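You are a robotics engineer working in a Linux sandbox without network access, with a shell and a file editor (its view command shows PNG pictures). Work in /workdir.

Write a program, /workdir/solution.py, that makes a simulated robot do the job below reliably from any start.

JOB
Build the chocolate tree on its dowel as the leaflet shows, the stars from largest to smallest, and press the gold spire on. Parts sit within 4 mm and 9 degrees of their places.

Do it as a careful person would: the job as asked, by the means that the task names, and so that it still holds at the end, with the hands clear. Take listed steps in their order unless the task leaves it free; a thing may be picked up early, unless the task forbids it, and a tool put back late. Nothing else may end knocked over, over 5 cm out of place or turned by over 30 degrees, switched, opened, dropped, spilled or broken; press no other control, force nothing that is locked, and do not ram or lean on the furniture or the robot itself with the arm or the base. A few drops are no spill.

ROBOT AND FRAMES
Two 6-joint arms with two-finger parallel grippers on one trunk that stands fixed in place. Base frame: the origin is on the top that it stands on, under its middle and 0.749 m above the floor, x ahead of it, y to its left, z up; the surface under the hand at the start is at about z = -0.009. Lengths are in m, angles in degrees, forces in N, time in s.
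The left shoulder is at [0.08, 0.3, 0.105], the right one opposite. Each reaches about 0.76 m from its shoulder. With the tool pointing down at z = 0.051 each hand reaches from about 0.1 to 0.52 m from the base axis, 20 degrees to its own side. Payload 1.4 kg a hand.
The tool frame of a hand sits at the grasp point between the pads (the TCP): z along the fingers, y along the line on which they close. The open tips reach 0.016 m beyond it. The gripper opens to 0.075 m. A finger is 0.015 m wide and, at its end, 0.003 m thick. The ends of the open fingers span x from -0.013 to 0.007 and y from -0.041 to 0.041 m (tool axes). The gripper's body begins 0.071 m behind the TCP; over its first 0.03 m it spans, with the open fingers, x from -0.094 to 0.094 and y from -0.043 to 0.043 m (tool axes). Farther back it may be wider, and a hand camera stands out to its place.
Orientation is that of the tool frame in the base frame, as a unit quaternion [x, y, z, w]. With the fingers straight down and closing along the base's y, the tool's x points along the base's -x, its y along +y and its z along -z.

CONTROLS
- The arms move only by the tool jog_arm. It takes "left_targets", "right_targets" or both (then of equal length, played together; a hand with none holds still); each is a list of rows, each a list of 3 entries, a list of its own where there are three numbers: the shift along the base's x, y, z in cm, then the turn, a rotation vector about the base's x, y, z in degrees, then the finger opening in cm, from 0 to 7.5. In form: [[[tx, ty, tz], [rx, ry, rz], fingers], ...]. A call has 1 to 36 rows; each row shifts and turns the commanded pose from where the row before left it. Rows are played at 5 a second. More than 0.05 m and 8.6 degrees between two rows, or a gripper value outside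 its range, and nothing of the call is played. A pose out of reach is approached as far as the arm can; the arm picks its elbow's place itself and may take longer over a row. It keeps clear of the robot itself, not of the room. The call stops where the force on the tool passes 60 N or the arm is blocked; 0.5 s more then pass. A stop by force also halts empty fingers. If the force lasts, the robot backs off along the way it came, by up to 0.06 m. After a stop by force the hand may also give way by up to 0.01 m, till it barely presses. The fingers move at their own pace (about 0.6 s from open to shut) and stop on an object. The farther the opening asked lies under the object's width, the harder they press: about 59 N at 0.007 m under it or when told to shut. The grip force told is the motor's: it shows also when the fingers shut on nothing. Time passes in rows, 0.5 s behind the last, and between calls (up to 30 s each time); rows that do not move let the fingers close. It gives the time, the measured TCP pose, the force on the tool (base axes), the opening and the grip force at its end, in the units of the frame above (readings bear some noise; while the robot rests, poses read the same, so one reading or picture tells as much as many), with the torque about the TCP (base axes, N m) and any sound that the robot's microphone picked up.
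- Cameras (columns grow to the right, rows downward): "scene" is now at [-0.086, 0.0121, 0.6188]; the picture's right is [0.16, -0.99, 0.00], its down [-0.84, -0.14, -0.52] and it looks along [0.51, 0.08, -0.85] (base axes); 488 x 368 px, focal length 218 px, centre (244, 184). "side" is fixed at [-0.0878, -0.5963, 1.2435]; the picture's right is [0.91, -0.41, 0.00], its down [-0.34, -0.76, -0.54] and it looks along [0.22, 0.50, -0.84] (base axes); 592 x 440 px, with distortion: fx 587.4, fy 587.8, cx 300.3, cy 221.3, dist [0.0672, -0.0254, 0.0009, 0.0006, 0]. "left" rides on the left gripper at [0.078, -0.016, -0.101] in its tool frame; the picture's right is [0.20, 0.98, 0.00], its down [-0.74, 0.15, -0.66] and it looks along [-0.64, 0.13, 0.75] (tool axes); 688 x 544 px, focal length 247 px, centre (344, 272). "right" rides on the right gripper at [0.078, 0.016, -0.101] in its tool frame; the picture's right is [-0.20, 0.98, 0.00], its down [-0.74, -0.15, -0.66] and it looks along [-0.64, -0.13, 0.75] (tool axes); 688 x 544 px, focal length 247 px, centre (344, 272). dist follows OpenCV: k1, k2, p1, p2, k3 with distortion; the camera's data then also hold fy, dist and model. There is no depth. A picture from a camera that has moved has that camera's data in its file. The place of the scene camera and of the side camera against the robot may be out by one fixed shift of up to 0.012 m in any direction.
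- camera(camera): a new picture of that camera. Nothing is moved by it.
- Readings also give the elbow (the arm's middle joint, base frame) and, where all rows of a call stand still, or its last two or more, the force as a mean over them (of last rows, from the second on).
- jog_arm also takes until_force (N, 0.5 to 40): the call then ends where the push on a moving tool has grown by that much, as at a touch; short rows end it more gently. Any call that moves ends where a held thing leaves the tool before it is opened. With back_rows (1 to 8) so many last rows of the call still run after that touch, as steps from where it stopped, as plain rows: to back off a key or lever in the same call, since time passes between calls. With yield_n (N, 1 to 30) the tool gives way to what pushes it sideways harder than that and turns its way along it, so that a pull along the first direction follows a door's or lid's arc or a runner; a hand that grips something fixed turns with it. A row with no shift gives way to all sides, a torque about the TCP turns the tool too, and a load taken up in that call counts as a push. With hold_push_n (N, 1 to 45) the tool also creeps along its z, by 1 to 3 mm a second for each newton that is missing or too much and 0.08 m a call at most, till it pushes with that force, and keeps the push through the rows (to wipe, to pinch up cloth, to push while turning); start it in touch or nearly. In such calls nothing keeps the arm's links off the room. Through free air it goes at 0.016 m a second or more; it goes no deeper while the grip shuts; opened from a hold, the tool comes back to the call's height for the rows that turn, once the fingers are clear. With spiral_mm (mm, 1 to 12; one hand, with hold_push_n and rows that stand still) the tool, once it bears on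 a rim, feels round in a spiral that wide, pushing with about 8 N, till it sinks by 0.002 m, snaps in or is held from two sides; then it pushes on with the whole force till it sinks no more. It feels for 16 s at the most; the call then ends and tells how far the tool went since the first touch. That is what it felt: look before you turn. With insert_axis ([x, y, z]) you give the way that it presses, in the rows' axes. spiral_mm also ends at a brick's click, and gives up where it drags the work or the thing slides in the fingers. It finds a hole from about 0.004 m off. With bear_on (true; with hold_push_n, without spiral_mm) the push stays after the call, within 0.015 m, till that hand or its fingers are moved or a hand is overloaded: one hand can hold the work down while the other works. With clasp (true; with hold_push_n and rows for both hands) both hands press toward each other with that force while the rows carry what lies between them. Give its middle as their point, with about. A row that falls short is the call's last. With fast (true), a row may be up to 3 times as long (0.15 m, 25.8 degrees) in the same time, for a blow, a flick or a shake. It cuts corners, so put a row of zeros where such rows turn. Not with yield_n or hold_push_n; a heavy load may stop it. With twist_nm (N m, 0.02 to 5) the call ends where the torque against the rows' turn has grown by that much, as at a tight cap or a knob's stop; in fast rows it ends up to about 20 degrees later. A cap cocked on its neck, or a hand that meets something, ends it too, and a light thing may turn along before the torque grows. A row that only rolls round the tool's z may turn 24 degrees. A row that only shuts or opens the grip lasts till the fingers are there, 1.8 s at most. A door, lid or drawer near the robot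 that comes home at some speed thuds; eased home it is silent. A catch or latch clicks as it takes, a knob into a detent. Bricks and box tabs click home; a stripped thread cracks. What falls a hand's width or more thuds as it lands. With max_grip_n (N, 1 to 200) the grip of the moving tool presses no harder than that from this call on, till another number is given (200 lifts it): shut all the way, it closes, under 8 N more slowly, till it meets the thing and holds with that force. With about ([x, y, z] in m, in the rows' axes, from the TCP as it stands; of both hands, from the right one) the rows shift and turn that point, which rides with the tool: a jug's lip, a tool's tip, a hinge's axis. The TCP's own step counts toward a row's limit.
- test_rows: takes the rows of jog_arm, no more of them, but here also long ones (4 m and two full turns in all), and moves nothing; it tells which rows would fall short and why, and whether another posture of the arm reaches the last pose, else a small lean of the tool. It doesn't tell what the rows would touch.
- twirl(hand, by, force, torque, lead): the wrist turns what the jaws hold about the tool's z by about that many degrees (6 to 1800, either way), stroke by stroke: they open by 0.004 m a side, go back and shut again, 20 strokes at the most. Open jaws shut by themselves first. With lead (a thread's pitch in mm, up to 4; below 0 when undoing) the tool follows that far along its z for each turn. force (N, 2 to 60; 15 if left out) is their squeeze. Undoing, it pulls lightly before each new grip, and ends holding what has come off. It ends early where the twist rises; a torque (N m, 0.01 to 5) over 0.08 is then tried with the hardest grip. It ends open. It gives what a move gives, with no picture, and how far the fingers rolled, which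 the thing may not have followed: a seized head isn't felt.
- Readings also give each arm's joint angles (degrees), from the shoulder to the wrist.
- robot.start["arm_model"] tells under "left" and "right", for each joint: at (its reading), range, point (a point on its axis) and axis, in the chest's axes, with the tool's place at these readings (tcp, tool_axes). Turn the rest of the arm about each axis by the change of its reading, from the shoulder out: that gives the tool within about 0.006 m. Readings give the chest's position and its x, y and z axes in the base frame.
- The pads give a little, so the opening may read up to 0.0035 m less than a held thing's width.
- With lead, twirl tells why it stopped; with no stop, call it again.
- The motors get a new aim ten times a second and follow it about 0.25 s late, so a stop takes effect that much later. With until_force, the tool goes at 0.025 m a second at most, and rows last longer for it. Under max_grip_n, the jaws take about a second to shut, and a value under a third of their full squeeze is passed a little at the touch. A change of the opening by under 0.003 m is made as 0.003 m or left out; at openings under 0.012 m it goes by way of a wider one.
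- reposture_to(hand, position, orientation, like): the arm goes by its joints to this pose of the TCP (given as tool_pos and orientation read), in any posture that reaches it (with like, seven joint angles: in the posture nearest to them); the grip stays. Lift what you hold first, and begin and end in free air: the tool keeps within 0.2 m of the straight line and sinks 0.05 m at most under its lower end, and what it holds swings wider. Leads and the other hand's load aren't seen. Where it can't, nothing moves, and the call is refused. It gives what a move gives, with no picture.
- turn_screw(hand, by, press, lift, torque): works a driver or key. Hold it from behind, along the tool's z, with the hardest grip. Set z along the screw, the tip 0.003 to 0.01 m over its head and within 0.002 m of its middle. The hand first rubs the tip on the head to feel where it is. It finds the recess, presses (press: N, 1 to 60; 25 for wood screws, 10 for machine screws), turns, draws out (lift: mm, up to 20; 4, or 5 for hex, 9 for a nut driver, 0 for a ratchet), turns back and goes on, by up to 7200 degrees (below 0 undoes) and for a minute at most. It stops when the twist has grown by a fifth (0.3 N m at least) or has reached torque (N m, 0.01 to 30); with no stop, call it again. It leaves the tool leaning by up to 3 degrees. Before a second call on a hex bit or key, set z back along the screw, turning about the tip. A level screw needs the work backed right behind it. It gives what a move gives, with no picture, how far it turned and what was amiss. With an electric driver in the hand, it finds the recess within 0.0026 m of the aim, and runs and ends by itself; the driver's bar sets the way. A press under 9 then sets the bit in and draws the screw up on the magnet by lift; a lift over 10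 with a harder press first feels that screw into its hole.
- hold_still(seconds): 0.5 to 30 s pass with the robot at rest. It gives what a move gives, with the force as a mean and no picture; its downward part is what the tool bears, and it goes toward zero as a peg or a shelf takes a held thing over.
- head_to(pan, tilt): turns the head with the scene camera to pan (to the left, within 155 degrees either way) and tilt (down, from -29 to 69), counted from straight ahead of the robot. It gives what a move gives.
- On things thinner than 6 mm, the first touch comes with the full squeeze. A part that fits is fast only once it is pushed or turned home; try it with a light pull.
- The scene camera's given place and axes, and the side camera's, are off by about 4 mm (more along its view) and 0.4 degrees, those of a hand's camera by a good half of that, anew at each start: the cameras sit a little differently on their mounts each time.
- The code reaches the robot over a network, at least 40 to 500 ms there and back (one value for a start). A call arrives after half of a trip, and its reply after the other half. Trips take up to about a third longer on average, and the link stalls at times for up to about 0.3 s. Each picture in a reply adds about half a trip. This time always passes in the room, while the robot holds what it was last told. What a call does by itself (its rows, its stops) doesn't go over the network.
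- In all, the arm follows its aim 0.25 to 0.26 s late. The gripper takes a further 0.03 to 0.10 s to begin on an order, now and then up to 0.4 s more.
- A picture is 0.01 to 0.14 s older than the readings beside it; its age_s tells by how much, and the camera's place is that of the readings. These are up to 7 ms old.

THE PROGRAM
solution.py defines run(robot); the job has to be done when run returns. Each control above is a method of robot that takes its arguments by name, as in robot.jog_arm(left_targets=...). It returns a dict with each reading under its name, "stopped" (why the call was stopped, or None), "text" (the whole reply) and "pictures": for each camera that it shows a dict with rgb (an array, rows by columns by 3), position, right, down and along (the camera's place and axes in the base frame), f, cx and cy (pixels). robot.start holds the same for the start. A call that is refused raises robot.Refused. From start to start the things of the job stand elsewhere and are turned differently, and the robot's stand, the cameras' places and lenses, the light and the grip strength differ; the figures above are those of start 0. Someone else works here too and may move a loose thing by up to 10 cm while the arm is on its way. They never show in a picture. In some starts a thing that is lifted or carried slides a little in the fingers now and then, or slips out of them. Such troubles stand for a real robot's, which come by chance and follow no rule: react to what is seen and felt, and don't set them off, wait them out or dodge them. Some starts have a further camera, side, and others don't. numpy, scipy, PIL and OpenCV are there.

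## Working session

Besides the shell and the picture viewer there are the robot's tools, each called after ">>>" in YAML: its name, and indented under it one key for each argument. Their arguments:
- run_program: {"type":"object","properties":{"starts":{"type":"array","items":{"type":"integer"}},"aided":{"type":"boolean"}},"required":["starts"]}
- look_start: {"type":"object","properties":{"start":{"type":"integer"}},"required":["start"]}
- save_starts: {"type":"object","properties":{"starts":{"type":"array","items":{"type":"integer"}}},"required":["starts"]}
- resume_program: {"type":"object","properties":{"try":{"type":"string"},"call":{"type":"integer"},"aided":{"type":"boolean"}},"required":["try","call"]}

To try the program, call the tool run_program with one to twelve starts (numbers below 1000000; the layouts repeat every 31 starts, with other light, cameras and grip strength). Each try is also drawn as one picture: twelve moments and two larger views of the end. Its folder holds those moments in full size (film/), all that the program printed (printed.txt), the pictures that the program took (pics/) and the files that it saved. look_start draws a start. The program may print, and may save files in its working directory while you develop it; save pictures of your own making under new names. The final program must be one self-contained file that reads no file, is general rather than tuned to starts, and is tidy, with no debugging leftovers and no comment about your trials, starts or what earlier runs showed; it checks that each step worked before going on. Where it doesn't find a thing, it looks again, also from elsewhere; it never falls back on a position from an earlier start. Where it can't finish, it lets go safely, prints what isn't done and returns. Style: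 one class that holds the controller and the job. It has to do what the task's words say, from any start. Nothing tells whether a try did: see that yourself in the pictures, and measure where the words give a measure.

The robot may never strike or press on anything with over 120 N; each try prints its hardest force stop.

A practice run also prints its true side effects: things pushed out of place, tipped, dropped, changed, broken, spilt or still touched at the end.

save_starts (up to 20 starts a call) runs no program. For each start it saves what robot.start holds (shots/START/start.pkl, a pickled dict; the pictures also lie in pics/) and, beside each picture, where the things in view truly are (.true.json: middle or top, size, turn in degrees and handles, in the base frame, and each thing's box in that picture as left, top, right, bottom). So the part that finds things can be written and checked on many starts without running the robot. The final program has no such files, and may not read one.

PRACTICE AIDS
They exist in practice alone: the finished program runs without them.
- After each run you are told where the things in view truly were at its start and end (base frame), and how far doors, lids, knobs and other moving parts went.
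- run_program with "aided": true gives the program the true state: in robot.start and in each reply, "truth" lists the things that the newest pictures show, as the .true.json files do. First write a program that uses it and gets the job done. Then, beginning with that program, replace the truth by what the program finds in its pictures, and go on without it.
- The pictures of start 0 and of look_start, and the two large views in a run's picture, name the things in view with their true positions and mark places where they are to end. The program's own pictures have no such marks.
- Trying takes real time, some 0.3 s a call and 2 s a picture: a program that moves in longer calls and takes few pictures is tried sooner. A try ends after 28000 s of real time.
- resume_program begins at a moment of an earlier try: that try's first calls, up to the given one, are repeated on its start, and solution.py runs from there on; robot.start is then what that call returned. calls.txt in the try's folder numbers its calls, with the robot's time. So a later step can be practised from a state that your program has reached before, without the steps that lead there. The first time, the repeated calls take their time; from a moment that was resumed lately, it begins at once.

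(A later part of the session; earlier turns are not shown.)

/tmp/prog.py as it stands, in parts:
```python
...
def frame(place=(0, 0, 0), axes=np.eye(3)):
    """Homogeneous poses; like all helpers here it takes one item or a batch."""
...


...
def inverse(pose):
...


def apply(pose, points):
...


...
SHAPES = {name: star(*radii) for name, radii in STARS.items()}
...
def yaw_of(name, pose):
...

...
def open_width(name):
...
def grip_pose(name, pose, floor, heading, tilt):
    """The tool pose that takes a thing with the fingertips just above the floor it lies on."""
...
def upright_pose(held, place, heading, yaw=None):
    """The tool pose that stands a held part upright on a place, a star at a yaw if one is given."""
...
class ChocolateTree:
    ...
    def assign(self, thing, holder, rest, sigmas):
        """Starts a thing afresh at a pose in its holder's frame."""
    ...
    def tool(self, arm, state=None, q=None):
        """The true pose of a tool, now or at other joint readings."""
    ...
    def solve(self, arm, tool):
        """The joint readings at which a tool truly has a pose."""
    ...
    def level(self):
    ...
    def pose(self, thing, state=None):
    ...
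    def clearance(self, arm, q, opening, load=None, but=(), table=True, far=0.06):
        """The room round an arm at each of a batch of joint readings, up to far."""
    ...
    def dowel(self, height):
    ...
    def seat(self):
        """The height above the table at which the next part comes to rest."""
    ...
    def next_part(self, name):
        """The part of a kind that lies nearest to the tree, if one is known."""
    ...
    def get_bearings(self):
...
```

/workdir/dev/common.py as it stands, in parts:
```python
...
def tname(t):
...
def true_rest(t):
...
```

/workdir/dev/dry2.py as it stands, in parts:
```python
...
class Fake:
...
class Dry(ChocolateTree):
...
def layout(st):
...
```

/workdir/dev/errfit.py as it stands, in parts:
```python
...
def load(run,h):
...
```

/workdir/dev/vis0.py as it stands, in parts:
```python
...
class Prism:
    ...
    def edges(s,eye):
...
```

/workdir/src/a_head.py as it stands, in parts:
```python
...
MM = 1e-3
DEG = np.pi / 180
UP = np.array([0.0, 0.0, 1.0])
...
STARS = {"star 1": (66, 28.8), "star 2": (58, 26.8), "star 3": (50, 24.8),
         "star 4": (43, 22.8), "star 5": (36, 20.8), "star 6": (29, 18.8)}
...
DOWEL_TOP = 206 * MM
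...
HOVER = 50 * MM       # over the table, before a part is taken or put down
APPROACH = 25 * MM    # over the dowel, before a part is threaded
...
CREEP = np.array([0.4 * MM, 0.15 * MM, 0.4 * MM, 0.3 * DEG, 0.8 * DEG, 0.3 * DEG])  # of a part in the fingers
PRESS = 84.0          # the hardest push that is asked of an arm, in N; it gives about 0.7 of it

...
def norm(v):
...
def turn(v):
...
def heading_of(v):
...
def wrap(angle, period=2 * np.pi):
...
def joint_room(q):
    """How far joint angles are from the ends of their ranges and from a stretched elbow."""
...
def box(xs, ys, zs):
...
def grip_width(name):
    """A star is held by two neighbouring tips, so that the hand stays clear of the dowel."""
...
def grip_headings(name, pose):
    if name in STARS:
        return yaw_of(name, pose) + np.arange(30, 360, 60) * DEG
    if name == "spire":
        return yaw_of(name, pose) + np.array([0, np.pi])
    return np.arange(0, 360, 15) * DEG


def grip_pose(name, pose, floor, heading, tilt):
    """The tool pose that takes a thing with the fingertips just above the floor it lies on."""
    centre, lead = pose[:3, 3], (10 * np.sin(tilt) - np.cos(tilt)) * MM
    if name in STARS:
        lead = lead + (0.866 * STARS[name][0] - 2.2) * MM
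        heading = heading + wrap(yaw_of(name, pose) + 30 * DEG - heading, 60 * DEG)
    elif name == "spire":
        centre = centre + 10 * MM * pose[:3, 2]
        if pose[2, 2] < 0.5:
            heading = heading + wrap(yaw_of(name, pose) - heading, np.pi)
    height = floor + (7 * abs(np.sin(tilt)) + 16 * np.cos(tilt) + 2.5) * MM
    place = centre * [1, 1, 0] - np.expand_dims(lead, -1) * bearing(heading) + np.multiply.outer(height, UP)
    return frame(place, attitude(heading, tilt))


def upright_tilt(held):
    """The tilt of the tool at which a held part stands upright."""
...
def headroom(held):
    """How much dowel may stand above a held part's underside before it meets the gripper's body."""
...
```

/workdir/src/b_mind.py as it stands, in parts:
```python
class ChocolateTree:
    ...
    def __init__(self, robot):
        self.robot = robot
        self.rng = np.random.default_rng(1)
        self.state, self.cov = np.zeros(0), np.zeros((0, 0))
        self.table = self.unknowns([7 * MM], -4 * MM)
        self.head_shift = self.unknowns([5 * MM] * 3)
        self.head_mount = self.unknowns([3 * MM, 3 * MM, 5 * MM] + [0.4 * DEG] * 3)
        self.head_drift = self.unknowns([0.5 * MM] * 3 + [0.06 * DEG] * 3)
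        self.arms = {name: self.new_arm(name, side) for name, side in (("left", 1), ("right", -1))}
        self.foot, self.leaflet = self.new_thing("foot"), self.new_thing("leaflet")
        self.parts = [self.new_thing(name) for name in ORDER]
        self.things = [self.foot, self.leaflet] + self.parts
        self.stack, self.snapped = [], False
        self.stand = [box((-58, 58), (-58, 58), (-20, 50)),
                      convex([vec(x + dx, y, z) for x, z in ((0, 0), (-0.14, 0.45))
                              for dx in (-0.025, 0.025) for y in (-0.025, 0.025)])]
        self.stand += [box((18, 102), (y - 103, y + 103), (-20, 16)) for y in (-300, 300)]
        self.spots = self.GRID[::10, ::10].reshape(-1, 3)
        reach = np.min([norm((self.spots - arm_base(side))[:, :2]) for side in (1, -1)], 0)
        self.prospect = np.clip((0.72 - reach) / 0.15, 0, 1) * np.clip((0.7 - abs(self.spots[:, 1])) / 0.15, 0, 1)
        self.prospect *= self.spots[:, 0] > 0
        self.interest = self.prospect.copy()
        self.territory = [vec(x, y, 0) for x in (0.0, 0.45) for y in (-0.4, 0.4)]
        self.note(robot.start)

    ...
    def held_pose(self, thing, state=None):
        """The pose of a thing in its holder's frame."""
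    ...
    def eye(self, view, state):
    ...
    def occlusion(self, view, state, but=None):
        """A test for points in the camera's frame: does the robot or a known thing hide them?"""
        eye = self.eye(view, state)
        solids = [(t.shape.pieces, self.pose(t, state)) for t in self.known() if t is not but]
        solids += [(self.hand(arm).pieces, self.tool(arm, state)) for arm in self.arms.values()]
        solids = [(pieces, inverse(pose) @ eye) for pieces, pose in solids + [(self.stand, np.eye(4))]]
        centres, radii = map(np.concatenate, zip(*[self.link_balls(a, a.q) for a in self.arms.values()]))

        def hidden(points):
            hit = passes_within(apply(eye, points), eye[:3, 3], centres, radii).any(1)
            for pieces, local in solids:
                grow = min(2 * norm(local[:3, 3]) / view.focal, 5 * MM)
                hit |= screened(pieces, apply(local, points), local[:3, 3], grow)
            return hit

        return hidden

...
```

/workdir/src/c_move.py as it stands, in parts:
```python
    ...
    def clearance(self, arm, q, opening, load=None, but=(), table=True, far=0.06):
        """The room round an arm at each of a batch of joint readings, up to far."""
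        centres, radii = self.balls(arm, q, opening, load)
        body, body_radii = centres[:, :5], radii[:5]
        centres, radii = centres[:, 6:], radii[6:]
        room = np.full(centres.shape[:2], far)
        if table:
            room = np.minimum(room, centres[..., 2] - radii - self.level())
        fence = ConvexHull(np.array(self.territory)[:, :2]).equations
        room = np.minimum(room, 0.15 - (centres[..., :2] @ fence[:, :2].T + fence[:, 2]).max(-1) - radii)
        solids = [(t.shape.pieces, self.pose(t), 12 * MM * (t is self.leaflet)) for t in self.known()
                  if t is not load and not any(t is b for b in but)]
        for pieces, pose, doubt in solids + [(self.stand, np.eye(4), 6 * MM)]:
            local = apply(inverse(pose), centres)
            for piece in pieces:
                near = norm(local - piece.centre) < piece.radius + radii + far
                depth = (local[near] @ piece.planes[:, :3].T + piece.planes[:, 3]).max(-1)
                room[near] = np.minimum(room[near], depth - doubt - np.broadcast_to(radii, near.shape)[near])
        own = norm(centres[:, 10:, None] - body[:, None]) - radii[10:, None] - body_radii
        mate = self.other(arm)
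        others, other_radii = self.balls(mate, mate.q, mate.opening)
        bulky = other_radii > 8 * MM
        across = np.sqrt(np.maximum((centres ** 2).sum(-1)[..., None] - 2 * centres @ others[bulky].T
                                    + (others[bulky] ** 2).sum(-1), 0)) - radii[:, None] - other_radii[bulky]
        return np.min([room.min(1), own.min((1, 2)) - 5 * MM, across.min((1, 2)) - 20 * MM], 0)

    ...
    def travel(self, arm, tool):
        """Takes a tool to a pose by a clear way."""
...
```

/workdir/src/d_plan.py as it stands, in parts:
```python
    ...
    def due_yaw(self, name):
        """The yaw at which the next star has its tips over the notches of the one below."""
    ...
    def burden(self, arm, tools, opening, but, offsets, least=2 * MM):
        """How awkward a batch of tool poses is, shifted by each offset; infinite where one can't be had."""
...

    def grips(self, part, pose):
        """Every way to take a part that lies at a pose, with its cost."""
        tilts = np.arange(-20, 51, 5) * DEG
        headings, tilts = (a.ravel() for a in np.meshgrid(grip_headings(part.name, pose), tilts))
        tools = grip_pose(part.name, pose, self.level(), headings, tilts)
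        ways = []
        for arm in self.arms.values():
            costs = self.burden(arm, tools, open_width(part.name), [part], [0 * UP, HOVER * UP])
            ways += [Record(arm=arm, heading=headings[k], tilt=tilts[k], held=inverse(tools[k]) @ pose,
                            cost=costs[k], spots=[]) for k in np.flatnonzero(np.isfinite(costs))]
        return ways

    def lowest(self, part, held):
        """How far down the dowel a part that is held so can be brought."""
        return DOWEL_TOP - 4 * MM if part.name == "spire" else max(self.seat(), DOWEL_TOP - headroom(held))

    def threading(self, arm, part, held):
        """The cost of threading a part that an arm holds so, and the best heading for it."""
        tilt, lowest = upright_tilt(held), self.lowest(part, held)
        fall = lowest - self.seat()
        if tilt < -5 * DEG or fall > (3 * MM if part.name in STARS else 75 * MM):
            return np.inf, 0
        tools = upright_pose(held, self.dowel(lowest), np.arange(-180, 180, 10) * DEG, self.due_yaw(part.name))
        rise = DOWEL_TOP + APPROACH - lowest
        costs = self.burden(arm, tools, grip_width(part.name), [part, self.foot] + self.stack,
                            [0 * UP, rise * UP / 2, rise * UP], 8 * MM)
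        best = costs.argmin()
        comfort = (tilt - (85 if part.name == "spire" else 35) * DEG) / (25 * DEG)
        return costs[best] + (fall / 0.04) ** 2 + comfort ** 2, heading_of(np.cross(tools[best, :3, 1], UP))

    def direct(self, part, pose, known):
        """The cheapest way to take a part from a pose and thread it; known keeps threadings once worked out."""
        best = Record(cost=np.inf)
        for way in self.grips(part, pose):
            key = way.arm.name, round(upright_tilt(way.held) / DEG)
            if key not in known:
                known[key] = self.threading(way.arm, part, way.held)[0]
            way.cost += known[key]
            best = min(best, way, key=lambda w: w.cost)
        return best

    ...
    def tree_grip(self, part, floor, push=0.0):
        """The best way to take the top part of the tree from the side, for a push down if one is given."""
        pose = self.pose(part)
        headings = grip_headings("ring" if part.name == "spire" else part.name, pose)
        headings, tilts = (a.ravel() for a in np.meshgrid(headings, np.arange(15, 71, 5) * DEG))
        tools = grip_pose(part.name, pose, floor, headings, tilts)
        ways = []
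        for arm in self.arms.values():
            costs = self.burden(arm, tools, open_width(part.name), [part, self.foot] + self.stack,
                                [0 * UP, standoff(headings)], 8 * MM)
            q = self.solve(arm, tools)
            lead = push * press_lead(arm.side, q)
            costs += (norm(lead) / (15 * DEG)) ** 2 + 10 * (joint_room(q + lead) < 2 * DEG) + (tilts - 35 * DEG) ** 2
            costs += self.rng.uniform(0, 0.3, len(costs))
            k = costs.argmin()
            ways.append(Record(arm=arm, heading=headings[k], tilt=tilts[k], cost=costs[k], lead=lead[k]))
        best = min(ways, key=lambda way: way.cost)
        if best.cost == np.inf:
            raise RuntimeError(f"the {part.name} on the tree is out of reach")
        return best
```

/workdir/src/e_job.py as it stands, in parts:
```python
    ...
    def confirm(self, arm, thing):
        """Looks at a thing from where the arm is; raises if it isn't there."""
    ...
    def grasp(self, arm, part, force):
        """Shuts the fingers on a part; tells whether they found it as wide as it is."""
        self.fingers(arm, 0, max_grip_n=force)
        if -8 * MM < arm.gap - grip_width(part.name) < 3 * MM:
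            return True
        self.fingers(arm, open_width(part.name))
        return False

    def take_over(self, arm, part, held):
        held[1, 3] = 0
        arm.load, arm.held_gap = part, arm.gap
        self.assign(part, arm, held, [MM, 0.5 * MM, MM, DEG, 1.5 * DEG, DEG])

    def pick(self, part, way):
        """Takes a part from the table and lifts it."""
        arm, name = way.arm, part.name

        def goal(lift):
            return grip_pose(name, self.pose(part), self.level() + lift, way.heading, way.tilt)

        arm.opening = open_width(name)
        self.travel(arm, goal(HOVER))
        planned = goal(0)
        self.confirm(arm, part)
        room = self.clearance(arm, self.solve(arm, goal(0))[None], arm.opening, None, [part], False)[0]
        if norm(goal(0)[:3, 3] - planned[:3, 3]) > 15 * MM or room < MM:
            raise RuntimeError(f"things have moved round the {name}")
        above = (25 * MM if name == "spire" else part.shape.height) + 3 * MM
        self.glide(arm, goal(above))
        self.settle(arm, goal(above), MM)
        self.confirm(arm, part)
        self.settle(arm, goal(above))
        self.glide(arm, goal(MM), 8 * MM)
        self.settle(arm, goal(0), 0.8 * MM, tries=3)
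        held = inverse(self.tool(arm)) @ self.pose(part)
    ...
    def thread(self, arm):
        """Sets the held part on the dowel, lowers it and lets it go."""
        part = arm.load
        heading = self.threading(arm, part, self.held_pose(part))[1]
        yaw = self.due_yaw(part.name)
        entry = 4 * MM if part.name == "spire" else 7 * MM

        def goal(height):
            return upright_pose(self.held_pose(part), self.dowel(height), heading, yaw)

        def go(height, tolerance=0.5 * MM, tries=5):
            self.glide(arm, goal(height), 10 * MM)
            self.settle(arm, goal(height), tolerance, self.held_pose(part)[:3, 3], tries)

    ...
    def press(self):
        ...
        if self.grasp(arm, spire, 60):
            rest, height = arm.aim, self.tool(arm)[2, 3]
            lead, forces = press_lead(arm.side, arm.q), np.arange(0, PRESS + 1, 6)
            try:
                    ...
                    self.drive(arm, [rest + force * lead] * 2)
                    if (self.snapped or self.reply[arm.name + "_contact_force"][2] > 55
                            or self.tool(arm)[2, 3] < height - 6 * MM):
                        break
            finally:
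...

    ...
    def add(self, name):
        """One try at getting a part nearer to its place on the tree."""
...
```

```bash
cd /workdir; python - <<'E'
s=open('src/d_plan.py').read()
s=s.replace('''        headings = grip_headings("ring" if part.name == "spire" else part.name, pose)
        headings, tilts = (a.ravel() for a in np.meshgrid(headings, np.arange(15, 71, 5) * DEG))''','''        headings = grip_headings(part.name, pose) if part.name in STARS else np.arange(0, 360, 6) * DEG
        headings, tilts = (a.ravel() for a in np.meshgrid(headings, np.arange(10, 71, 3) * DEG))''')
s=s.replace('''            costs += (norm(lead) / (15 * DEG)) ** 2 + 10 * (joint_room(q + lead) < 2 * DEG) + (tilts - 35 * DEG) ** 2
''','''            costs += (abs(lead).max(1) ** 2 + norm(lead) ** 2) / (12 * DEG) ** 2 + (tilts - 35 * DEG) ** 2
            costs += np.maximum(0, DEG - joint_room(q + lead)) / DEG
''')
open('src/d_plan.py','w').write(s)
s=open('src/e_job.py').read()
s=s.replace('''            rest, height = arm.aim, self.tool(arm)[2, 3]
''','''            rest = arm.aim
''').replace('''                    if (self.snapped or self.reply[arm.name + "_contact_force"][2] > 55
                            or self.tool(arm)[2, 3] < height - 6 * MM):
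''','''                    if self.snapped or self.reply[arm.name + "_contact_force"][2] > 52:
''').replace("np.arange(0, PRESS + 1, 6)","np.arange(0, PRESS + 1, 5)")
open('src/e_job.py','w').write(s)
s=open('src/a_head.py').read()
s=s.replace("PRESS = 84.0 ","PRESS = 70.0 ")
open('src/a_head.py','w').write(s)
E
(timeout 560 python dev/dry2.py $(seq 0 15) > /tmp/d1.txt 2>&1 &  timeout 560 python dev/dry2.py $(seq 16 30) > /tmp/d2.txt 2>&1; wait); cat /tmp/d1.txt /tmp/d2.txt | sed 's/calls.*pics [0-9]*//' | cut -c1-300
```

```text
Trouble: no clear way for the left arm.
0 15 stack 13 11s plan 2s  trL50/2 s1R35/0 riR50/1 s2L35/0 riL40/0 s3L25/2 riL35/0 s4L35/0 riR45/0 s5R40/0 riL35/0 s6R45/0 spL30/3> spR-5/0 PL16/2.2 lead8
1 15 stack 13 10s plan 1s  trR50/3 s1L35/0 riL50/1 s2L35/0 riL40/0 s3L35/0 riR35/0 s4R35/0 riL35/0 s5L40/0 riL35/0 s6L35/0 spL50/5> spL0/0 PR19/2.3 lead11
2 15 stack 13 9s plan 2s  trR50/3 s1R45/0 riR50/1 s2L35/0 riL40/0 s3L35/0 riL35/0 s4L35/0 riL35/0 s5L35/0 riL45/1 s6L45/0 spL20/3> spR0/0 PL16/2.1 lead8
3 15 stack 13 7s plan 1s  trL50/3 s1R35/0 riL50/1 s2R40/0 riL45/0 s3R35/0 riR35/0 s4R35/0 riR35/0 s5R50/1 riR35/0 s6R35/0 spR10/2 PR16/2.1 lead8
4 15 stack 13 7s plan 1s  trR50/2 s1R30/0 riL50/1 s2R35/0 riL40/0 s3R45/0 riR35/0 s4R35/0 riR35/0 s5L35/0 riR25/3 s6L40/0 spR-5/0 PR16/2.2 lead8
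Trouble: no clear way for the left arm.
Trouble: no clear way for the left arm.
Trouble: no clear way for the left arm.
Trouble: no clear way for the left arm.
5 15 stack 13 15s plan 2s  trR50/2 s1R35/0 riR40/1 s2L35/0 riL40/0 s3R50/0 riR35/0 s4R35/0 riR35/0 s5L35/0 riR35/0 s6R35/0 spL-20/6> spL-20/6> spL-5/0 PR19/2.2 lead11
6 15 stack 13 8s plan 2s  trR50/2 s1R35/0 riR50/1 s2R35/0 riL40/0 s3L35/0 riL40/0 s4R35/0 riR35/0 s5L35/0 riR35/0 s6R35/0 spL30/3> spR0/0 PR25/3.8 lead16
7 15 stack 13 7s plan 2s  trR50/2 s1L35/0 riR50/1 s2L35/0 riL40/0 s3L35/0 riL35/0 s4L35/0 riL40/0 s5L35/0 riL35/0 s6L35/0 spR45/3> spL-5/0 PL25/3.5 lead16
8 15 stack 13 11s plan 5s  trR50/3 s1R35/0 riR50/1 s2R40/0 riR40/0 s3L15/3> s3R35/0 riR40/0 s4R40/0 riR40/0 s5L15/3> s5R35/0 riL20/3> riR40/0 s6R45/2 spR-5/0 PR31/6.6 lead22
9 15 stack 13 9s plan 3s  trL50/2 s1R35/0 riL50/1 s2L5/3> s2L35/0 riR40/0 s3L35/0 riL35/0 s4R40/0 riL35/0 s5L35/0 riL35/0 s6L35/0 spR35/3> spR-5/0 PL16/2.2 lead8
10 15 stack 13 11s plan 3s  trR50/2 s1R40/0 riR45/1 s2L50/1 riR40/0 s3R40/0 riR35/0 s4R35/0 riR35/0 s5R40/0 riR40/0 s6R5/6> s6R35/0 spR30/4> spL-5/0 nowatch PR16/2.4 lead7
11 15 stack 13 6s plan 1s  trL50/2 s1R40/0 riL50/1 s2L35/0 riR40/0 s3L35/0 riR35/0 s4R25/2 riR35/0 s5L35/0 riR35/0 s6R25/2 spL15/1 PR16/2.5 lead8
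12 15 stack 13 6s plan 1s  trL45/3 s1R40/0 riR45/1 s2L35/0 riR40/0 s3L35/0 riL35/0 s4L35/0 riR35/0 s5L35/0 riL35/0 s6L35/0 spL15/4 PR19/2.3 lead11
13 15 stack 13 6s plan 1s  trR50/2 s1R40/0 riL50/1 s2L35/0 riR40/0 s3R35/0 riL35/0 s4L35/0 riR35/0 s5L35/0 riR35/0 s6R35/0 spL-5/0 PR16/2.4 lead8
14 15 stack 13 6s plan 1s  trL50/2 s1R35/0 riR50/1 s2R35/0 riR50/0 s3L35/0 riL35/0 s4R35/0 riR35/0 s5L35/0 riR35/0 s6R40/0 spL-15/1 PL25/3.5 lead16
Trouble: no way was found to bring the spire to the dowel.
Trouble: no way was found to bring the spire to the dowel.
Trouble: no way was found to bring the spire to the dowel.
Trouble: no way was found to bring the spire to the dowel.
Trouble: no way was found to bring the spire to the dowel.
Trouble: no way was found to bring the spire to the dowel.
Trouble: no way was found to bring the spire to the dowel.
Trouble: no way was found to bring the spire to the dowel.
FAIL a step failed again and again
15 15 stack 12 8s plan 3s  trL50/2 s1R35/0 nowatch riR30/2 s2R35/0 riR40/0 s3L40/0 riL35/0 s4L35/0 riL35/0 s5L40/0 riL40/0 s6R0/5> s6L35/0
16 15 stack 13 7s plan 1s  trR50/3 s1R35/0 riR50/1 s2L35/0 riL40/0 s3L35/0 riL35/0 s4R40/0 riL35/0 s5L35/0 riR45/0 s6L35/0 spR-5/0 PL19/2.2 lead11
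17 15 stack 13 6s plan 1s  trL50/2 s1R35/0 riR50/1 s2L35/0 riL40/0 s3R35/0 riR35/0 s4R35/0 riL45/0 s5L40/0 riL40/0 s6R35/1 spR15/1 PR22/3.5 lead14
18 15 stack 13 7s plan 2s  trR50/2 s1R35/0 riR50/1 s2L35/0 riR45/0 s3L35/0 riL35/0 s4L35/0 riR45/0 s5L35/0 riL35/0 s6L35/0 spR40/3> spR-5/0 PL19/2.2 lead11
19 15 stack 13 7s plan 1s  trR50/3 s1R35/0 riL50/1 s2L35/0 riL40/0 s3L40/0 riL40/0 s4R35/0 riL40/0 s5R35/0 riR35/0 s6R35/0 spR-20/1 PR25/3.6 lead16
20 15 stack 13 8s plan 1s  trL50/3 s1R35/0 riL50/1 s2L35/0 riR40/0 s3L25/2 riL35/0 s4R35/0 riL45/0 s5R35/0 riL35/0 s6R35/0 spL10/1 PR19/2.7 lead11
21 15 stack 13 8s plan 2s  trL50/3 s1R35/0 nowatch riL50/1 s2R35/0 riL40/0 s3L35/1 riL35/0 s4L40/0 riL45/0 s5L40/0 riR35/0 nowatch s6R35/1 spR40/3> spR0/0 nowatch PL16/2.8 lead8
22 15 stack 13 7s plan 1s  trR50/2 s1R35/0 riR50/1 s2L35/0 riL40/0 s3L35/0 riR40/0 s4L40/0 riL35/0 s5R35/0 riL35/0 s6R40/0 spR-5/0 PL28/4.9 lead19
23 15 stack 13 7s plan 2s  trR45/4 s1R35/0 riL50/1 s2L35/0 riL40/0 s3L35/0 riR35/0 s4R40/0 riL40/0 s5L35/0 riL35/0 s6L35/0 spL25/3> spR0/0 PR28/4.7 lead18
24 15 stack 13 7s plan 1s  trR50/3 s1L35/0 riR50/1 s2R45/0 riR40/0 s3L35/0 riR35/0 s4R35/0 riL35/0 s5L35/0 riR35/0 s6R35/0 spL-5/0 PL19/2.2 lead11
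25 15 stack 13 8s plan 2s  trR50/2 s1R5/3> s1R35/0 riR45/1 s2L35/0 riR40/0 s3R50/0 riR35/0 s4R35/0 riR35/0 s5L40/0 riR35/0 s6L35/0 spR-5/0 PR19/2.2 lead11
26 15 stack 13 8s plan 2s  trL50/2 nowatch s1R40/1 riL50/1 nowatch s2L50/0 riR40/0 s3L35/0 nowatch riR35/0 s4L35/0 riL35/0 nowatch s5L35/0 nowatch riR45/0 s6R25/3 spR40/3> spL-5/0 nowatch PR16/2.7 lead8
27 15 stack 13 8s plan 1s  trL50/2 s1R35/0 riR50/1 s2L35/0 riR40/0 s3L35/0 riR35/0 s4L35/0 riL35/0 s5L35/0 riR35/0 s6L35/0 spR25/3> spL5/0 PR19/2.3 lead11
FAIL a step failed again and again
28 15 stack 1 58s plan 31s  trR30/6> trL50/3 s1L25/53> s1L25/53> s1L35/53> s1L40/53> s1L35/53> s1L30/53> s1L40/53> s1L25/53>
Trouble: no way was found to bring the ring to the dowel.
Trouble: no way was found to bring the ring to the dowel.
Trouble: no way was found to bring the ring to the dowel.
Trouble: no way was found to bring the ring to the dowel.
Trouble: no way was found to bring the ring to the dowel.
Trouble: no way was found to bring the ring to the dowel.
Trouble: no way was found to bring the ring to the dowel.
Trouble: no way was found to bring the ring to the dowel.
FAIL a step failed again and again
29 15 stack 10 6s plan 1s  trR50/2 s1R35/0 riL50/1 s2L35/0 riL40/0 s3L35/0 riR35/0 s4R35/0 riL35/0 s5R40/0
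Trouble: no way was found to bring the spire to the dowel.
Trouble: no way was found to bring the spire to the dowel.
Trouble: no way was found to bring the spire to the dowel.
Trouble: no way was found to bring the spire to the dowel.
Trouble: no way was found to bring the spire to the dowel.
Trouble: no way was found to bring the spire to the dowel.
Trouble: no way was found to bring the spire to the dowel.
Trouble: no way was found to bring the spire to the dowel.
FAIL a step failed again and again
30 15 stack 12 5s plan 1s  trL50/2 s1R35/0 riR40/1 s2L35/0 riR40/0 s3R50/2 riR35/0 s4R35/0 riR35/0 s5L40/0 riL40/0 s6R35/0
```

```bash
cd /workdir; cat > dev/map.py <<'E'
from common import *
from dry2 import layout
def draw(st,S=520):
    im=np.full((int(.95*S),int(1.4*S),3),255,'u1');P=lambda p:(int((.7-p[1])*S),int((.85-p[0])*S))
    for t in layout(st):
        n=tname(t);M=true_rest(t);E=apply(M,SHAPES[n].edges[:,:3])
        for p in E: cv2.circle(im,P(p),0,(0,0,0),-1)
        cv2.putText(im,n.replace('star ','')[:2],P(t['centre']),0,.4,(0,0,255))
    for y in(.3,-.3): cv2.rectangle(im,P((.018,y-.103)),P((.102,y+.103)),(255,0,0));cv2.circle(im,P((.06,y)),int(.052*S),(255,0,0));cv2.circle(im,P((.06,y)),int(.55*S),(200,200,200))
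    cv2.rectangle(im,P((-.058,-.058)),P((.058,.058)),(255,0,0));cv2.putText(im,str(st),(10,30),0,1,0)
    return im
a=[draw(int(s)) for s in sys.argv[1:]];cv2.imwrite('/workdir/v/map.png',np.vstack([np.hstack(a[i:i+2]) for i in range(0,len(a),2)]))
E
python dev/map.py 15 28 29 30 5 26
```

```text
(no output)
```

View /workdir/v/map.png

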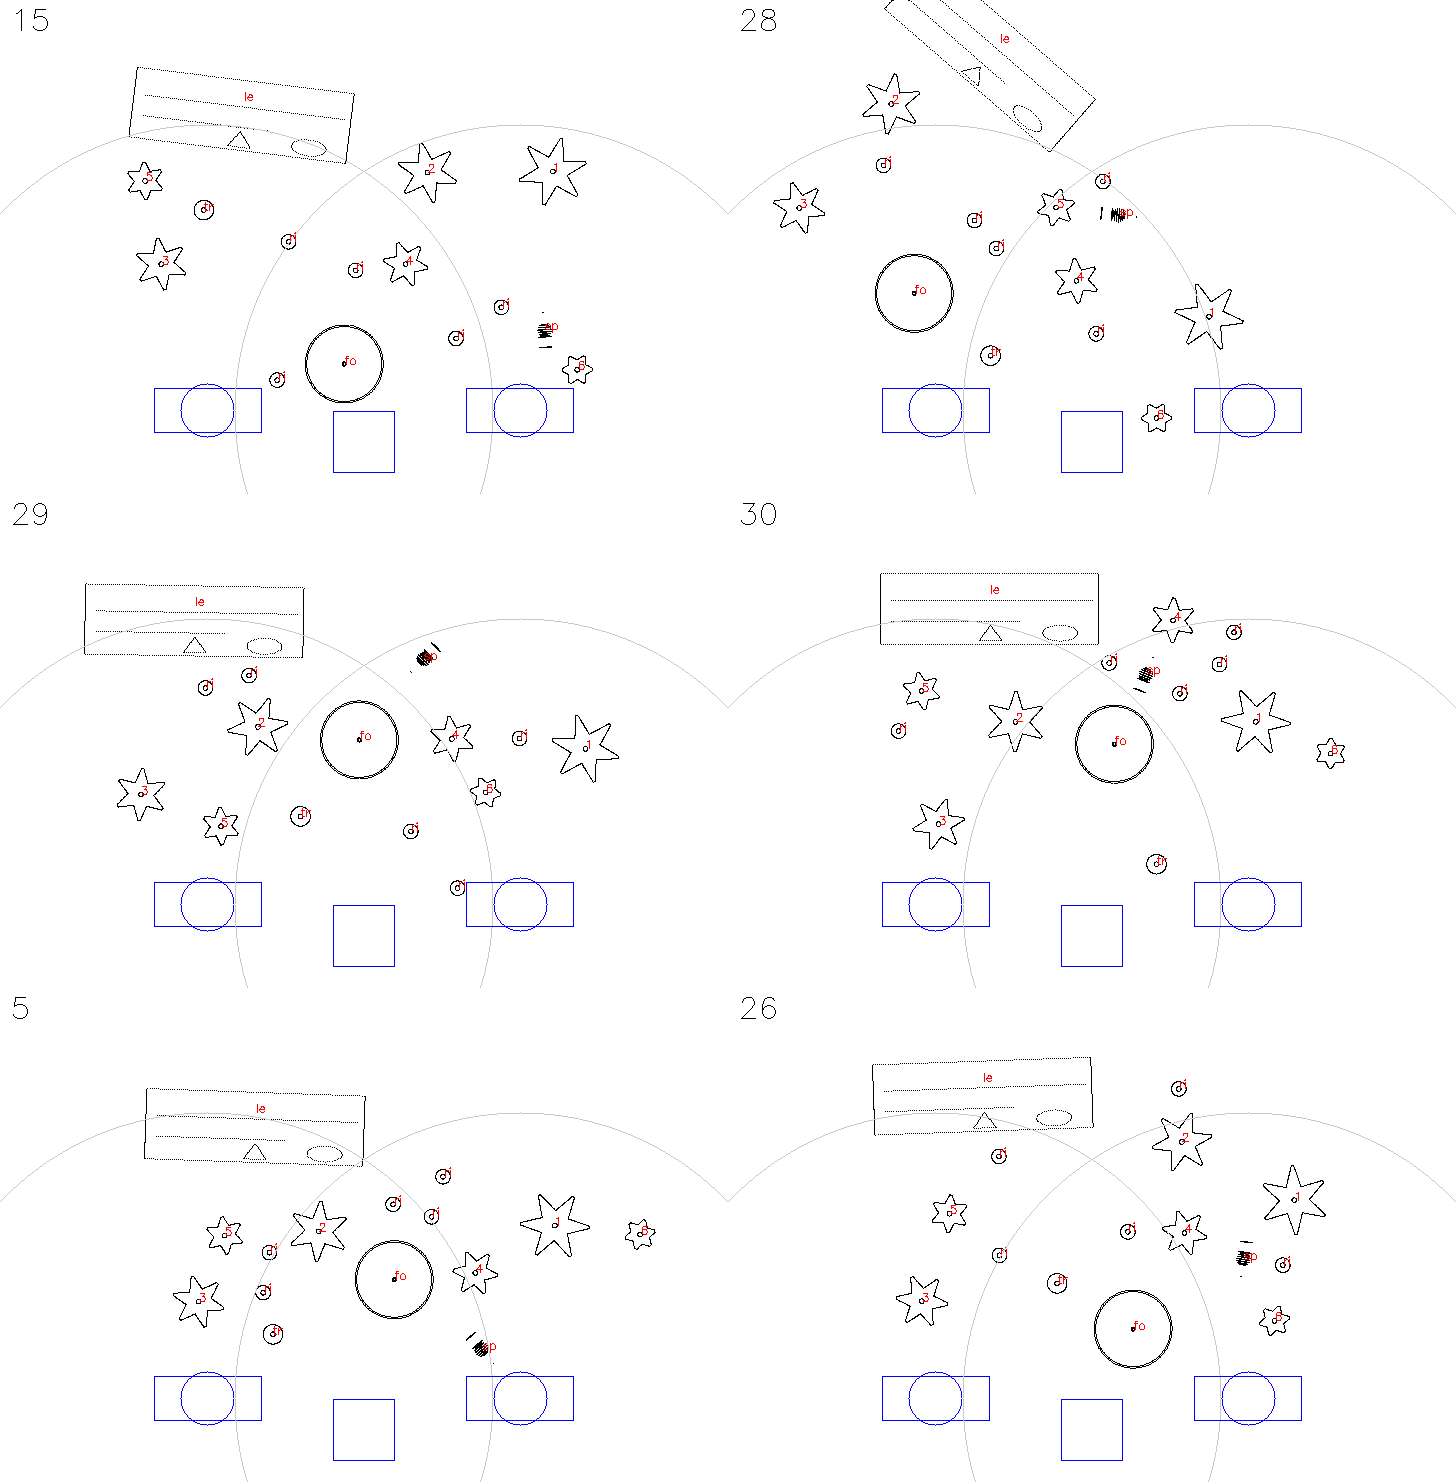

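```bash
cd /workdir; cat > /tmp/p.py <<'E'
import sys;sys.path.insert(0,'/workdir/dev')
from dry2 import *
def mk(st,upto):
    start=pickle.load(open(f'/workdir/shots/{st}/start.pkl','rb'));R=Fake(start);J=R.J=Dry(R);J.tr=layout(st);J.log=[];J.pics=J.tp=J.done=0
    J.get_bearings()
    for n in ORDER[:upto]:
        p=J.next_part(n);J.assign(p,J.foot,frame(J.seat()*UP),np.zeros(6));J.stack.append(p)
    return J
def parts(J,arm,tools,op,but):
    q=J.solve(arm,tools);out={'joint':joint_room(q)/DEG}
    out['all']=J.clearance(arm,q,op,None,but,False,.03)*1e3
    st=J.stand;J.stand=[];out['nostand']=J.clearance(arm,q,op,None,but,False,.03)*1e3;out['nothings']=J.clearance(arm,q,op,None,J.things,False,.03)*1e3;J.stand=st
    return out
if __name__=='__main__':
  J=mk(28,1);p=J.next_part('star 1');arm=J.arms['left']
  for tilt in (25,35,45,50):
    held=inverse(grip_pose(p.name,J.pose(p),J.level(),0.,tilt*DEG))@J.pose(p);H=np.arange(-100,101,20)*DEG
    for z in (J.seat(),.231):
        o=parts(J,arm,upright_pose(held,J.dowel(z),H),.07,[p,J.foot]+J.stack);print(tilt,'%.2f'%z,'j',o['joint'].round(),'c',o['all'].round())
  for st,n,k in((15,'spire',12),(30,'spire',12),(29,'ring',10)):
    J=mk(st,k);p=J.next_part(n);print(st,J.pose(p)[:3,3],yaw_of(n,J.pose(p))/DEG)
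    for arm in J.arms.values():
      for h in (grip_headings(n,J.pose(p)) if n=='spire' else np.array([-120,-90,-60,90,180])*DEG):
        T=np.arange(-40,51,10)*DEG;o=parts(J,arm,grip_pose(n,J.pose(p),J.level(),h+0*T,T),open_width(n),[p])
        if o['joint'].max()>0: print(' ',arm.name,round(h/DEG),*['%s %s'%(k,v.round().astype(int)) for k,v in o.items()])
E
cp /tmp/p.py dev/why.py; python dev/why.py
```

```text
25 0.05 j [-14.   4.  23.  30.  34.  31.  31.  34.  30.  24.   5.] c [ 30.  30.  30.  30.  10. -36. -37.   5.  30.  30.  30.]
25 0.23 j [-33. -26. -18. -10.  -3.   2.   2.  -2. -10. -18. -25.] c [30. 30. 30. 30. 30. 30. 30. 30. 30. 30. 30.]
35 0.05 j [-21.  -6.  13.  29.  30.  25.  24.  29.  30.  15.  -4.] c [ 30.  30.  30.  30.   6. -57. -63.  -0.  30.  30.  30.]
35 0.23 j [-41. -32. -22. -11.   0.   9.   9.   1. -10. -21. -31.] c [30. 30. 30. 30. 30. 30. 30. 30. 30. 30. 30.]
45 0.05 j [-29. -15.   2.  25.  25.  19.  18.  25.  27.   3. -14.] c [ 30.  30.  30.  30.   8. -41. -50.   3.  30.  30.  30.]
45 0.23 j [-48. -38. -28. -15.   1.  16.  16.   2. -14. -27. -38.] c [30. 30. 30. 30. 30. 22.  0. 30. 30. 30. 30.]
50 0.05 j [-33. -20.  -5.  18.  24.  16.  15.  23.  20.  -3. -19.] c [ 30.  30.  30.  30.  13. -37. -59.   7.  30.  30.  30.]
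50 0.23 j [-52. -42. -31. -17.   0.  18.  19.   2. -16. -30. -41.] c [ 30.  30.  30.  30.  30.  19. -11.  30.  30.  30.  30.]
15 [ 0.182 -0.349  0.008] 4.000000000000005
  right 4 joint [16 22 27 32 31 25 20 15 11  9] all [ 21  12   1 -13 -31 -43 -36 -28 -27 -31] nostand [ 21  12   1 -13 -31 -43 -36 -28 -27 -31] nothings [ 21  12   1 -13 -31 -43 -36 -28 -27 -31]
  right 184 joint [  5   7   9 -11 -25 -34 -41 -46 -50 -53] all [-49 -49 -39 -47 -43 -27  -6  15  30  30] nostand [-49 -49 -39 -47 -43 -27  -6  15  30  30] nothings [-49 -49 -39 -47 -43 -27  -6  15  30  30]
30 [ 0.472 -0.091  0.008] -22.000000000000018
  left -22 joint [-32 -24 -17  -9  -6  -6  -6  11  23  31] all [-28 -26 -22 -24 -26 -27 -28 -19 -26 -45] nostand [-28 -26 -22 -24 -26 -27 -28 -19 -26 -45] nothings [30 30 30 30 30 30 30 30 30 30]
  right -22 joint [-28 -22 -16 -10  10  19  25  31  36  40] all [ -6   2   1  -4 -14 -18 -23 -19 -27 -44] nostand [ -6   2   1  -4 -14 -18 -23 -19 -27 -44] nothings [30 30 30 30 30 30 30 30 30 30]
29 [ 0.092 -0.18  -0.004] 60.99999999999999
  left -120 joint [-31 -24 -17 -11  -6  13  23  30  37  42] all [-44 -43 -38 -25 -49 -35 -14  -3  -3  -3] nostand [-44 -43 -38 -25 -49 -35 -14   8  27  30] nothings [-44 -43 -38 -25 -49 -35 -14   8  27  30]
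  left -90 joint [-33 -26 -19 -12  -6  13  25  33  40  47] all [-33 -25 -13 -11 -38 -31 -10  -3 -11 -11] nostand [-33 -25 -13 -11 -38 -31 -10  12  30  30] nothings [-33 -25 -13 -11 -38 -31 -10  12  30  30]
  left -60 joint [-32 -25 -18 -11  -6  13  24  31  38  44] all [ -6  -6  -1 -12 -37 -33 -18  -9 -26 -39] nostand [  6  17  14 -12 -37 -33 -18  -1  16  30] nothings [  6  17  14 -12 -37 -33 -18  -1  16  30]
  left 180 joint [  7  12  13  14  14  14  11   7   0 -13] all [-27 -16 -14 -14 -14 -14 -14 -14 -14 -14] nostand [  6  -7 -11  -5  -2  -3  -2   0   4  -1] nothings [  6  -7 -11  -5  -2  -3  -2   0   4  11]
  right -120 joint [-23   6   7 -19 -34 -42 -47 -51 -54 -56] all [-64 -64 -55 -51 -52 -35 -14  -3  -3  -3] nostand [-64 -64 -55 -51 -52 -35 -14   8  27  30] nothings [-64 -64 -55 -51 -52 -35 -14   8  27  30]
  right -90 joint [  2   5  -9 -34 -44 -49 -52 -54 -56 -57] all [-76 -71 -62 -47 -45 -30  -9  -3 -11 -11] nostand [-76 -71 -62 -47 -45 -30  -9  12  30  30] nothings [-76 -71 -62 -47 -45 -30  -9  12  30  30]
  right -60 joint [ 11  12  13  16  -2 -16 -27 -35 -41 -47] all [-19 -23 -30 -37 -40 -33 -18  -9 -26 -39] nostand [-17 -23 -30 -37 -40 -33 -18  -1  15  29] nothings [-17 -23 -30 -37 -40 -33 -18  -1  15  29]
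  right 90 joint [16 21 27 32 29 24 18 14 10  3] all [-23 -19  -5 -21 -42 -60 -56 -54 -51 -50] nostand [ 18   9  -4 -21 -42 -60 -56 -54 -51 -50] nothings [ 18   9  -4 -21 -42 -60 -56 -54 -51 -50]
  right 180 joint [ 28  25  24  23  22  23   7  -8 -21 -32] all [-18 -16 -14 -14 -14 -14 -14 -14 -14 -14] nostand [14  6  1 -2 -2 -4 -2  3  6 -1] nothings [14  6  1 -2 -2 -4 -2  3  6 12]
```

```bash
cd /workdir; python - <<'E'
import re
def sub(f,a,b,n=1):
    s=open(f).read();assert s.count(a)>=1,(f,a);open(f,'w').write(s.replace(a,b))
A,B,C,D,E=['src/'+n for n in('a_head.py','b_mind.py','c_move.py','d_plan.py','e_job.py')]
sub(A,'''        return yaw_of(name, pose) + np.array([0, np.pi])
''','''        return yaw_of(name, pose) + np.add.outer([0, 180], [0, -15, 15, -30, 30]).ravel() * DEG
''')
sub(A,'''        if pose[2, 2] < 0.5:
            heading = heading + wrap(yaw_of(name, pose) - heading, np.pi)
''','''        if pose[2, 2] < 0.5:
            skew = wrap(yaw_of(name, pose) - heading, np.pi)
            heading = heading + skew * (abs(skew) < 8 * DEG)
''')
sub(B,'''        self.stand += [box((18, 102), (y - 103, y + 103), (-20, 16)) for y in (-300, 300)]
''','''        self.plates = [box((18, 102), (y - 103, y + 103), (-20, 16)) for y in (-300, 300)]
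''')
sub(B,"solids + [(self.stand, np.eye(4))]]","solids + [(self.stand + self.plates, np.eye(4))]]")
sub(C,'''        for pieces, pose, doubt in solids + [(self.stand, np.eye(4), 6 * MM)]:
''','''        for pieces, pose, doubt in solids + [(self.stand, np.eye(4), 6 * MM), (self.plates, np.eye(4), 6 * MM)]:
''')
sub(C,'''                room[near] = np.minimum(room[near], depth - doubt - np.broadcast_to(radii, near.shape)[near])
''','''                depth -= doubt + np.broadcast_to(radii, near.shape)[near]
                if pieces is self.plates:
                    # Their place is known only roughly, and a part may lie right beside them.
                    depth = np.maximum(depth, 4 * MM + depth / 8)
                room[near] = np.minimum(room[near], depth)
''')
s=open(D).read()
i=s.index("    def grips(");j=s.index("    def direct(")
s=s[:i]+'''    def grips(self, part, pose):
        """Every way to take a part that lies at a pose, with its cost."""
        tilts = np.arange(-35, 51, 5) * DEG
        headings, tilts = (a.ravel() for a in np.meshgrid(grip_headings(part.name, pose), tilts))
        tools = grip_pose(part.name, pose, self.level(), headings, tilts)
        helds = inverse(tools) @ pose
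        skews = abs(helds[:, 1, 2])
        ways = []
        for arm in self.arms.values():
            costs = self.burden(arm, tools, open_width(part.name), [part], [0 * UP, HOVER * UP]) + 10 * skews
            costs += (np.minimum(tilts + 15 * DEG, 0) / (20 * DEG)) ** 2
            ways += [Record(arm=arm, heading=headings[k], tilt=tilts[k], held=helds[k], skew=skews[k],
                            cost=costs[k], spots=[]) for k in np.flatnonzero(np.isfinite(costs))]
        return ways

    def lowest(self, part, held):
        """How far down the dowel a part that is held so can be brought."""
        return DOWEL_TOP - 4 * MM if part.name == "spire" else max(self.seat(), DOWEL_TOP - headroom(held))

    def threading(self, arm, part, held):
        """The cost of threading a part that an arm holds so, and the best headings at the tip and below."""
        tilt, lowest = upright_tilt(held), self.lowest(part, held)
        fall = lowest - self.seat()
        if tilt < -5 * DEG or fall > (3 * MM if part.name in STARS else 75 * MM):
            return np.inf, 0, 0
        headings, yaw = np.arange(-180, 180, 10) * DEG, self.due_yaw(part.name)
        if yaw is not None:
            headings += heading_of(np.cross(upright_pose(held, UP, 0.0, yaw)[:3, 1], UP))

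        def costs(height, rise):
            return self.burden(arm, upright_pose(held, self.dowel(height), headings), grip_width(part.name),
                               [part, self.foot] + self.stack, [0 * UP, rise * UP], 8 * MM)

        top, way = costs(DOWEL_TOP - 7 * MM, APPROACH + 7 * MM), DOWEL_TOP - lowest
        middle_way, bottom = costs(lowest + way / 3, way / 3), costs(lowest, way / 3)
        ends = np.arange(0, 36, 1 if yaw is None else 6)[:, None]
        twists = np.array([0, -2, 2, -4, 4, -6, 6])[:1 if way < 20 * MM else None]
        total = (top[(ends + twists) % 36] + middle_way[(ends + twists // 2) % 36] / 2 + bottom[ends]) / 2.5
        total += abs(twists) * 0.3
        end, twist = np.unravel_index(total.argmin(), total.shape)
        comfort = (tilt - (85 if part.name == "spire" else 35) * DEG) / (25 * DEG)
        heading = headings[ends[end, 0]]
        return total.min() + (fall / 0.04) ** 2 + comfort ** 2, heading + twists[twist] * 10 * DEG, heading

'''+s[j:]
s=s.replace('''        for way in self.grips(part, pose):
            key = way.arm.name, round(upright_tilt(way.held) / DEG)
''','''        for way in self.grips(part, pose):
            if way.skew > 0.15:
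                continue
            key = way.arm.name, round(upright_tilt(way.held) / DEG)
''')
open(D,'w').write(s)
sub(E,'''        heading = self.threading(arm, part, self.held_pose(part))[1]
        yaw = self.due_yaw(part.name)
        entry = 4 * MM if part.name == "spire" else 7 * MM

        def goal(height):
            return upright_pose(self.held_pose(part), self.dowel(height), heading, yaw)
''','''        _, first, last = self.threading(arm, part, self.held_pose(part))
        entry = 4 * MM if part.name == "spire" else 7 * MM

        def goal(height):
            held = self.held_pose(part)
            tool = upright_pose(held, self.dowel(height), last, self.due_yaw(part.name))
            twist = np.interp(height, [self.lowest(part, held), DOWEL_TOP - entry], [0, first - last])
            return tool @ held @ frame(axes=turn(twist * UP)) @ inverse(held)
''')
sub(E,'''        arm.opening = open_width(name)
        self.travel(arm, goal(HOVER))
        planned = goal(0)
        self.confirm(arm, part)
        room = self.clearance(arm, self.solve(arm, goal(0))[None], arm.opening, None, [part], False)[0]
        if norm(goal(0)[:3, 3] - planned[:3, 3]) > 15 * MM or room < MM:
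''','''        arm.opening = open_width(name) + 20 * MM * way.skew
        self.travel(arm, goal(HOVER))
        planned = goal(0)
        self.confirm(arm, part)
        room = self.clearance(arm, self.solve(arm, goal(0))[None], arm.opening, None, [part], False)[0]
        if norm(goal(0)[:3, 3] - planned[:3, 3]) > 15 * MM or room < 0:
''')
sub(E,'''        if -8 * MM < arm.gap - grip_width(part.name) < 3 * MM:
''','''        if -8 * MM < arm.gap - grip_width(part.name) < (9 if part.name == "spire" else 3) * MM:
''')
sub(E,'''        held[1, 3] = 0
        arm.load, arm.held_gap = part, arm.gap
        self.assign(part, arm, held, [MM, 0.5 * MM, MM, DEG, 1.5 * DEG, DEG])
''','''        """Notes a part as held; the fingers have centred it, and may have turned it if it lay askew."""
        skew = abs(held[1, 2])
        held[1, 3] = 0
        arm.load, arm.held_gap = part, arm.gap
        self.assign(part, arm, held, [MM, 0.5 * MM, MM, DEG + skew / 3, 1.5 * DEG, DEG + skew / 2])
''')
sub('dev/why.py','st=J.stand;J.stand=[]','st=J.plates;J.plates=[]');sub('dev/why.py','J.stand=st','J.plates=st')
E
(timeout 560 python dev/dry2.py 15 28 5 0 > /tmp/d1.txt 2>&1 &  timeout 560 python dev/dry2.py 29 30 26 21 > /tmp/d2.txt 2>&1; wait); cat /tmp/d1.txt /tmp/d2.txt | sed 's/calls.*pics [0-9]*//' | cut -c1-300 | uniq -c
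```

```text
      1 15 15 stack 13 10s plan 4s  trL50/2 s1R35/0 nowatch riR30/2 s2R35/0 riR40/0 s3L40/0 riL35/0 s4L35/0 riL35/0 s5L40/0 riL40/0 s6R0/5> s6L35/0 spR-25/2 PR19/2.3 lead11
      1 FAIL no clear way for the left arm
      1 28 15 stack 13 12s plan 5s  trL45/6 s1L40/1 riL45/1 s2L40/2 riL35/0 s3L30/1 riL35/0 s4L30/0 riL35/0 s5L40/0 riL35/0 s6L30/1 spR15/3> spR-5/0 nowatch PL19/3.4 lead10
      4 Trouble: no clear way for the left arm.
      1 5 15 stack 13 19s plan 5s  trR50/2 s1R35/0 riR40/1 s2L35/0 riL40/0 s3R50/0 riR35/0 s4R35/0 riR35/0 s5L35/0 riR35/0 s6R35/0 spL-20/6> spL-20/6> spL-5/0 PR19/2.2 lead11
      1 Trouble: no clear way for the left arm.
      1 0 15 stack 13 14s plan 4s  trL50/2 s1R35/0 riR50/1 s2L35/0 riL40/0 s3L25/1 riL35/0 s4L35/0 riR45/0 s5R40/0 riL35/0 s6R45/0 spL30/3> spR-5/0 PL16/2.2 lead8
      1 29 15 stack 13 7s plan 2s  trR50/2 s1R35/0 riL50/1 s2L35/0 riL40/0 s3L35/0 riR35/0 s4R35/0 riL35/0 s5R40/0 riL35/2 s6L35/0 spR-15/1 PL28/5.0 lead19
      8 Trouble: no way was found to bring the spire to the dowel.
      1 FAIL a step failed again and again
      1 30 15 stack 12 7s plan 1s  trL50/2 s1R35/0 riR40/1 s2L35/0 riR40/0 s3R50/2 riR35/0 s4R35/0 riR35/0 s5L40/0 riL40/0 s6R35/0
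      1 26 15 stack 13 11s plan 4s  trL50/2 nowatch s1R40/1 riL50/1 nowatch s2L50/0 riR40/0 s3L35/0 nowatch riR35/0 s4L35/0 riL35/0 nowatch s5L35/0 nowatch riR45/0 s6R20/2 spR40/3> spL-5/0 nowatch PR16/2.7 lead8
      1 21 15 stack 13 11s plan 4s  trL50/3 s1R35/0 nowatch riL50/1 s2R35/0 riL40/0 s3L35/0 riL35/0 s4L35/0 riL45/0 s5L35/0 riR35/0 nowatch s6R35/1 spR40/3> spR0/0 nowatch PL16/2.8 lead8
```

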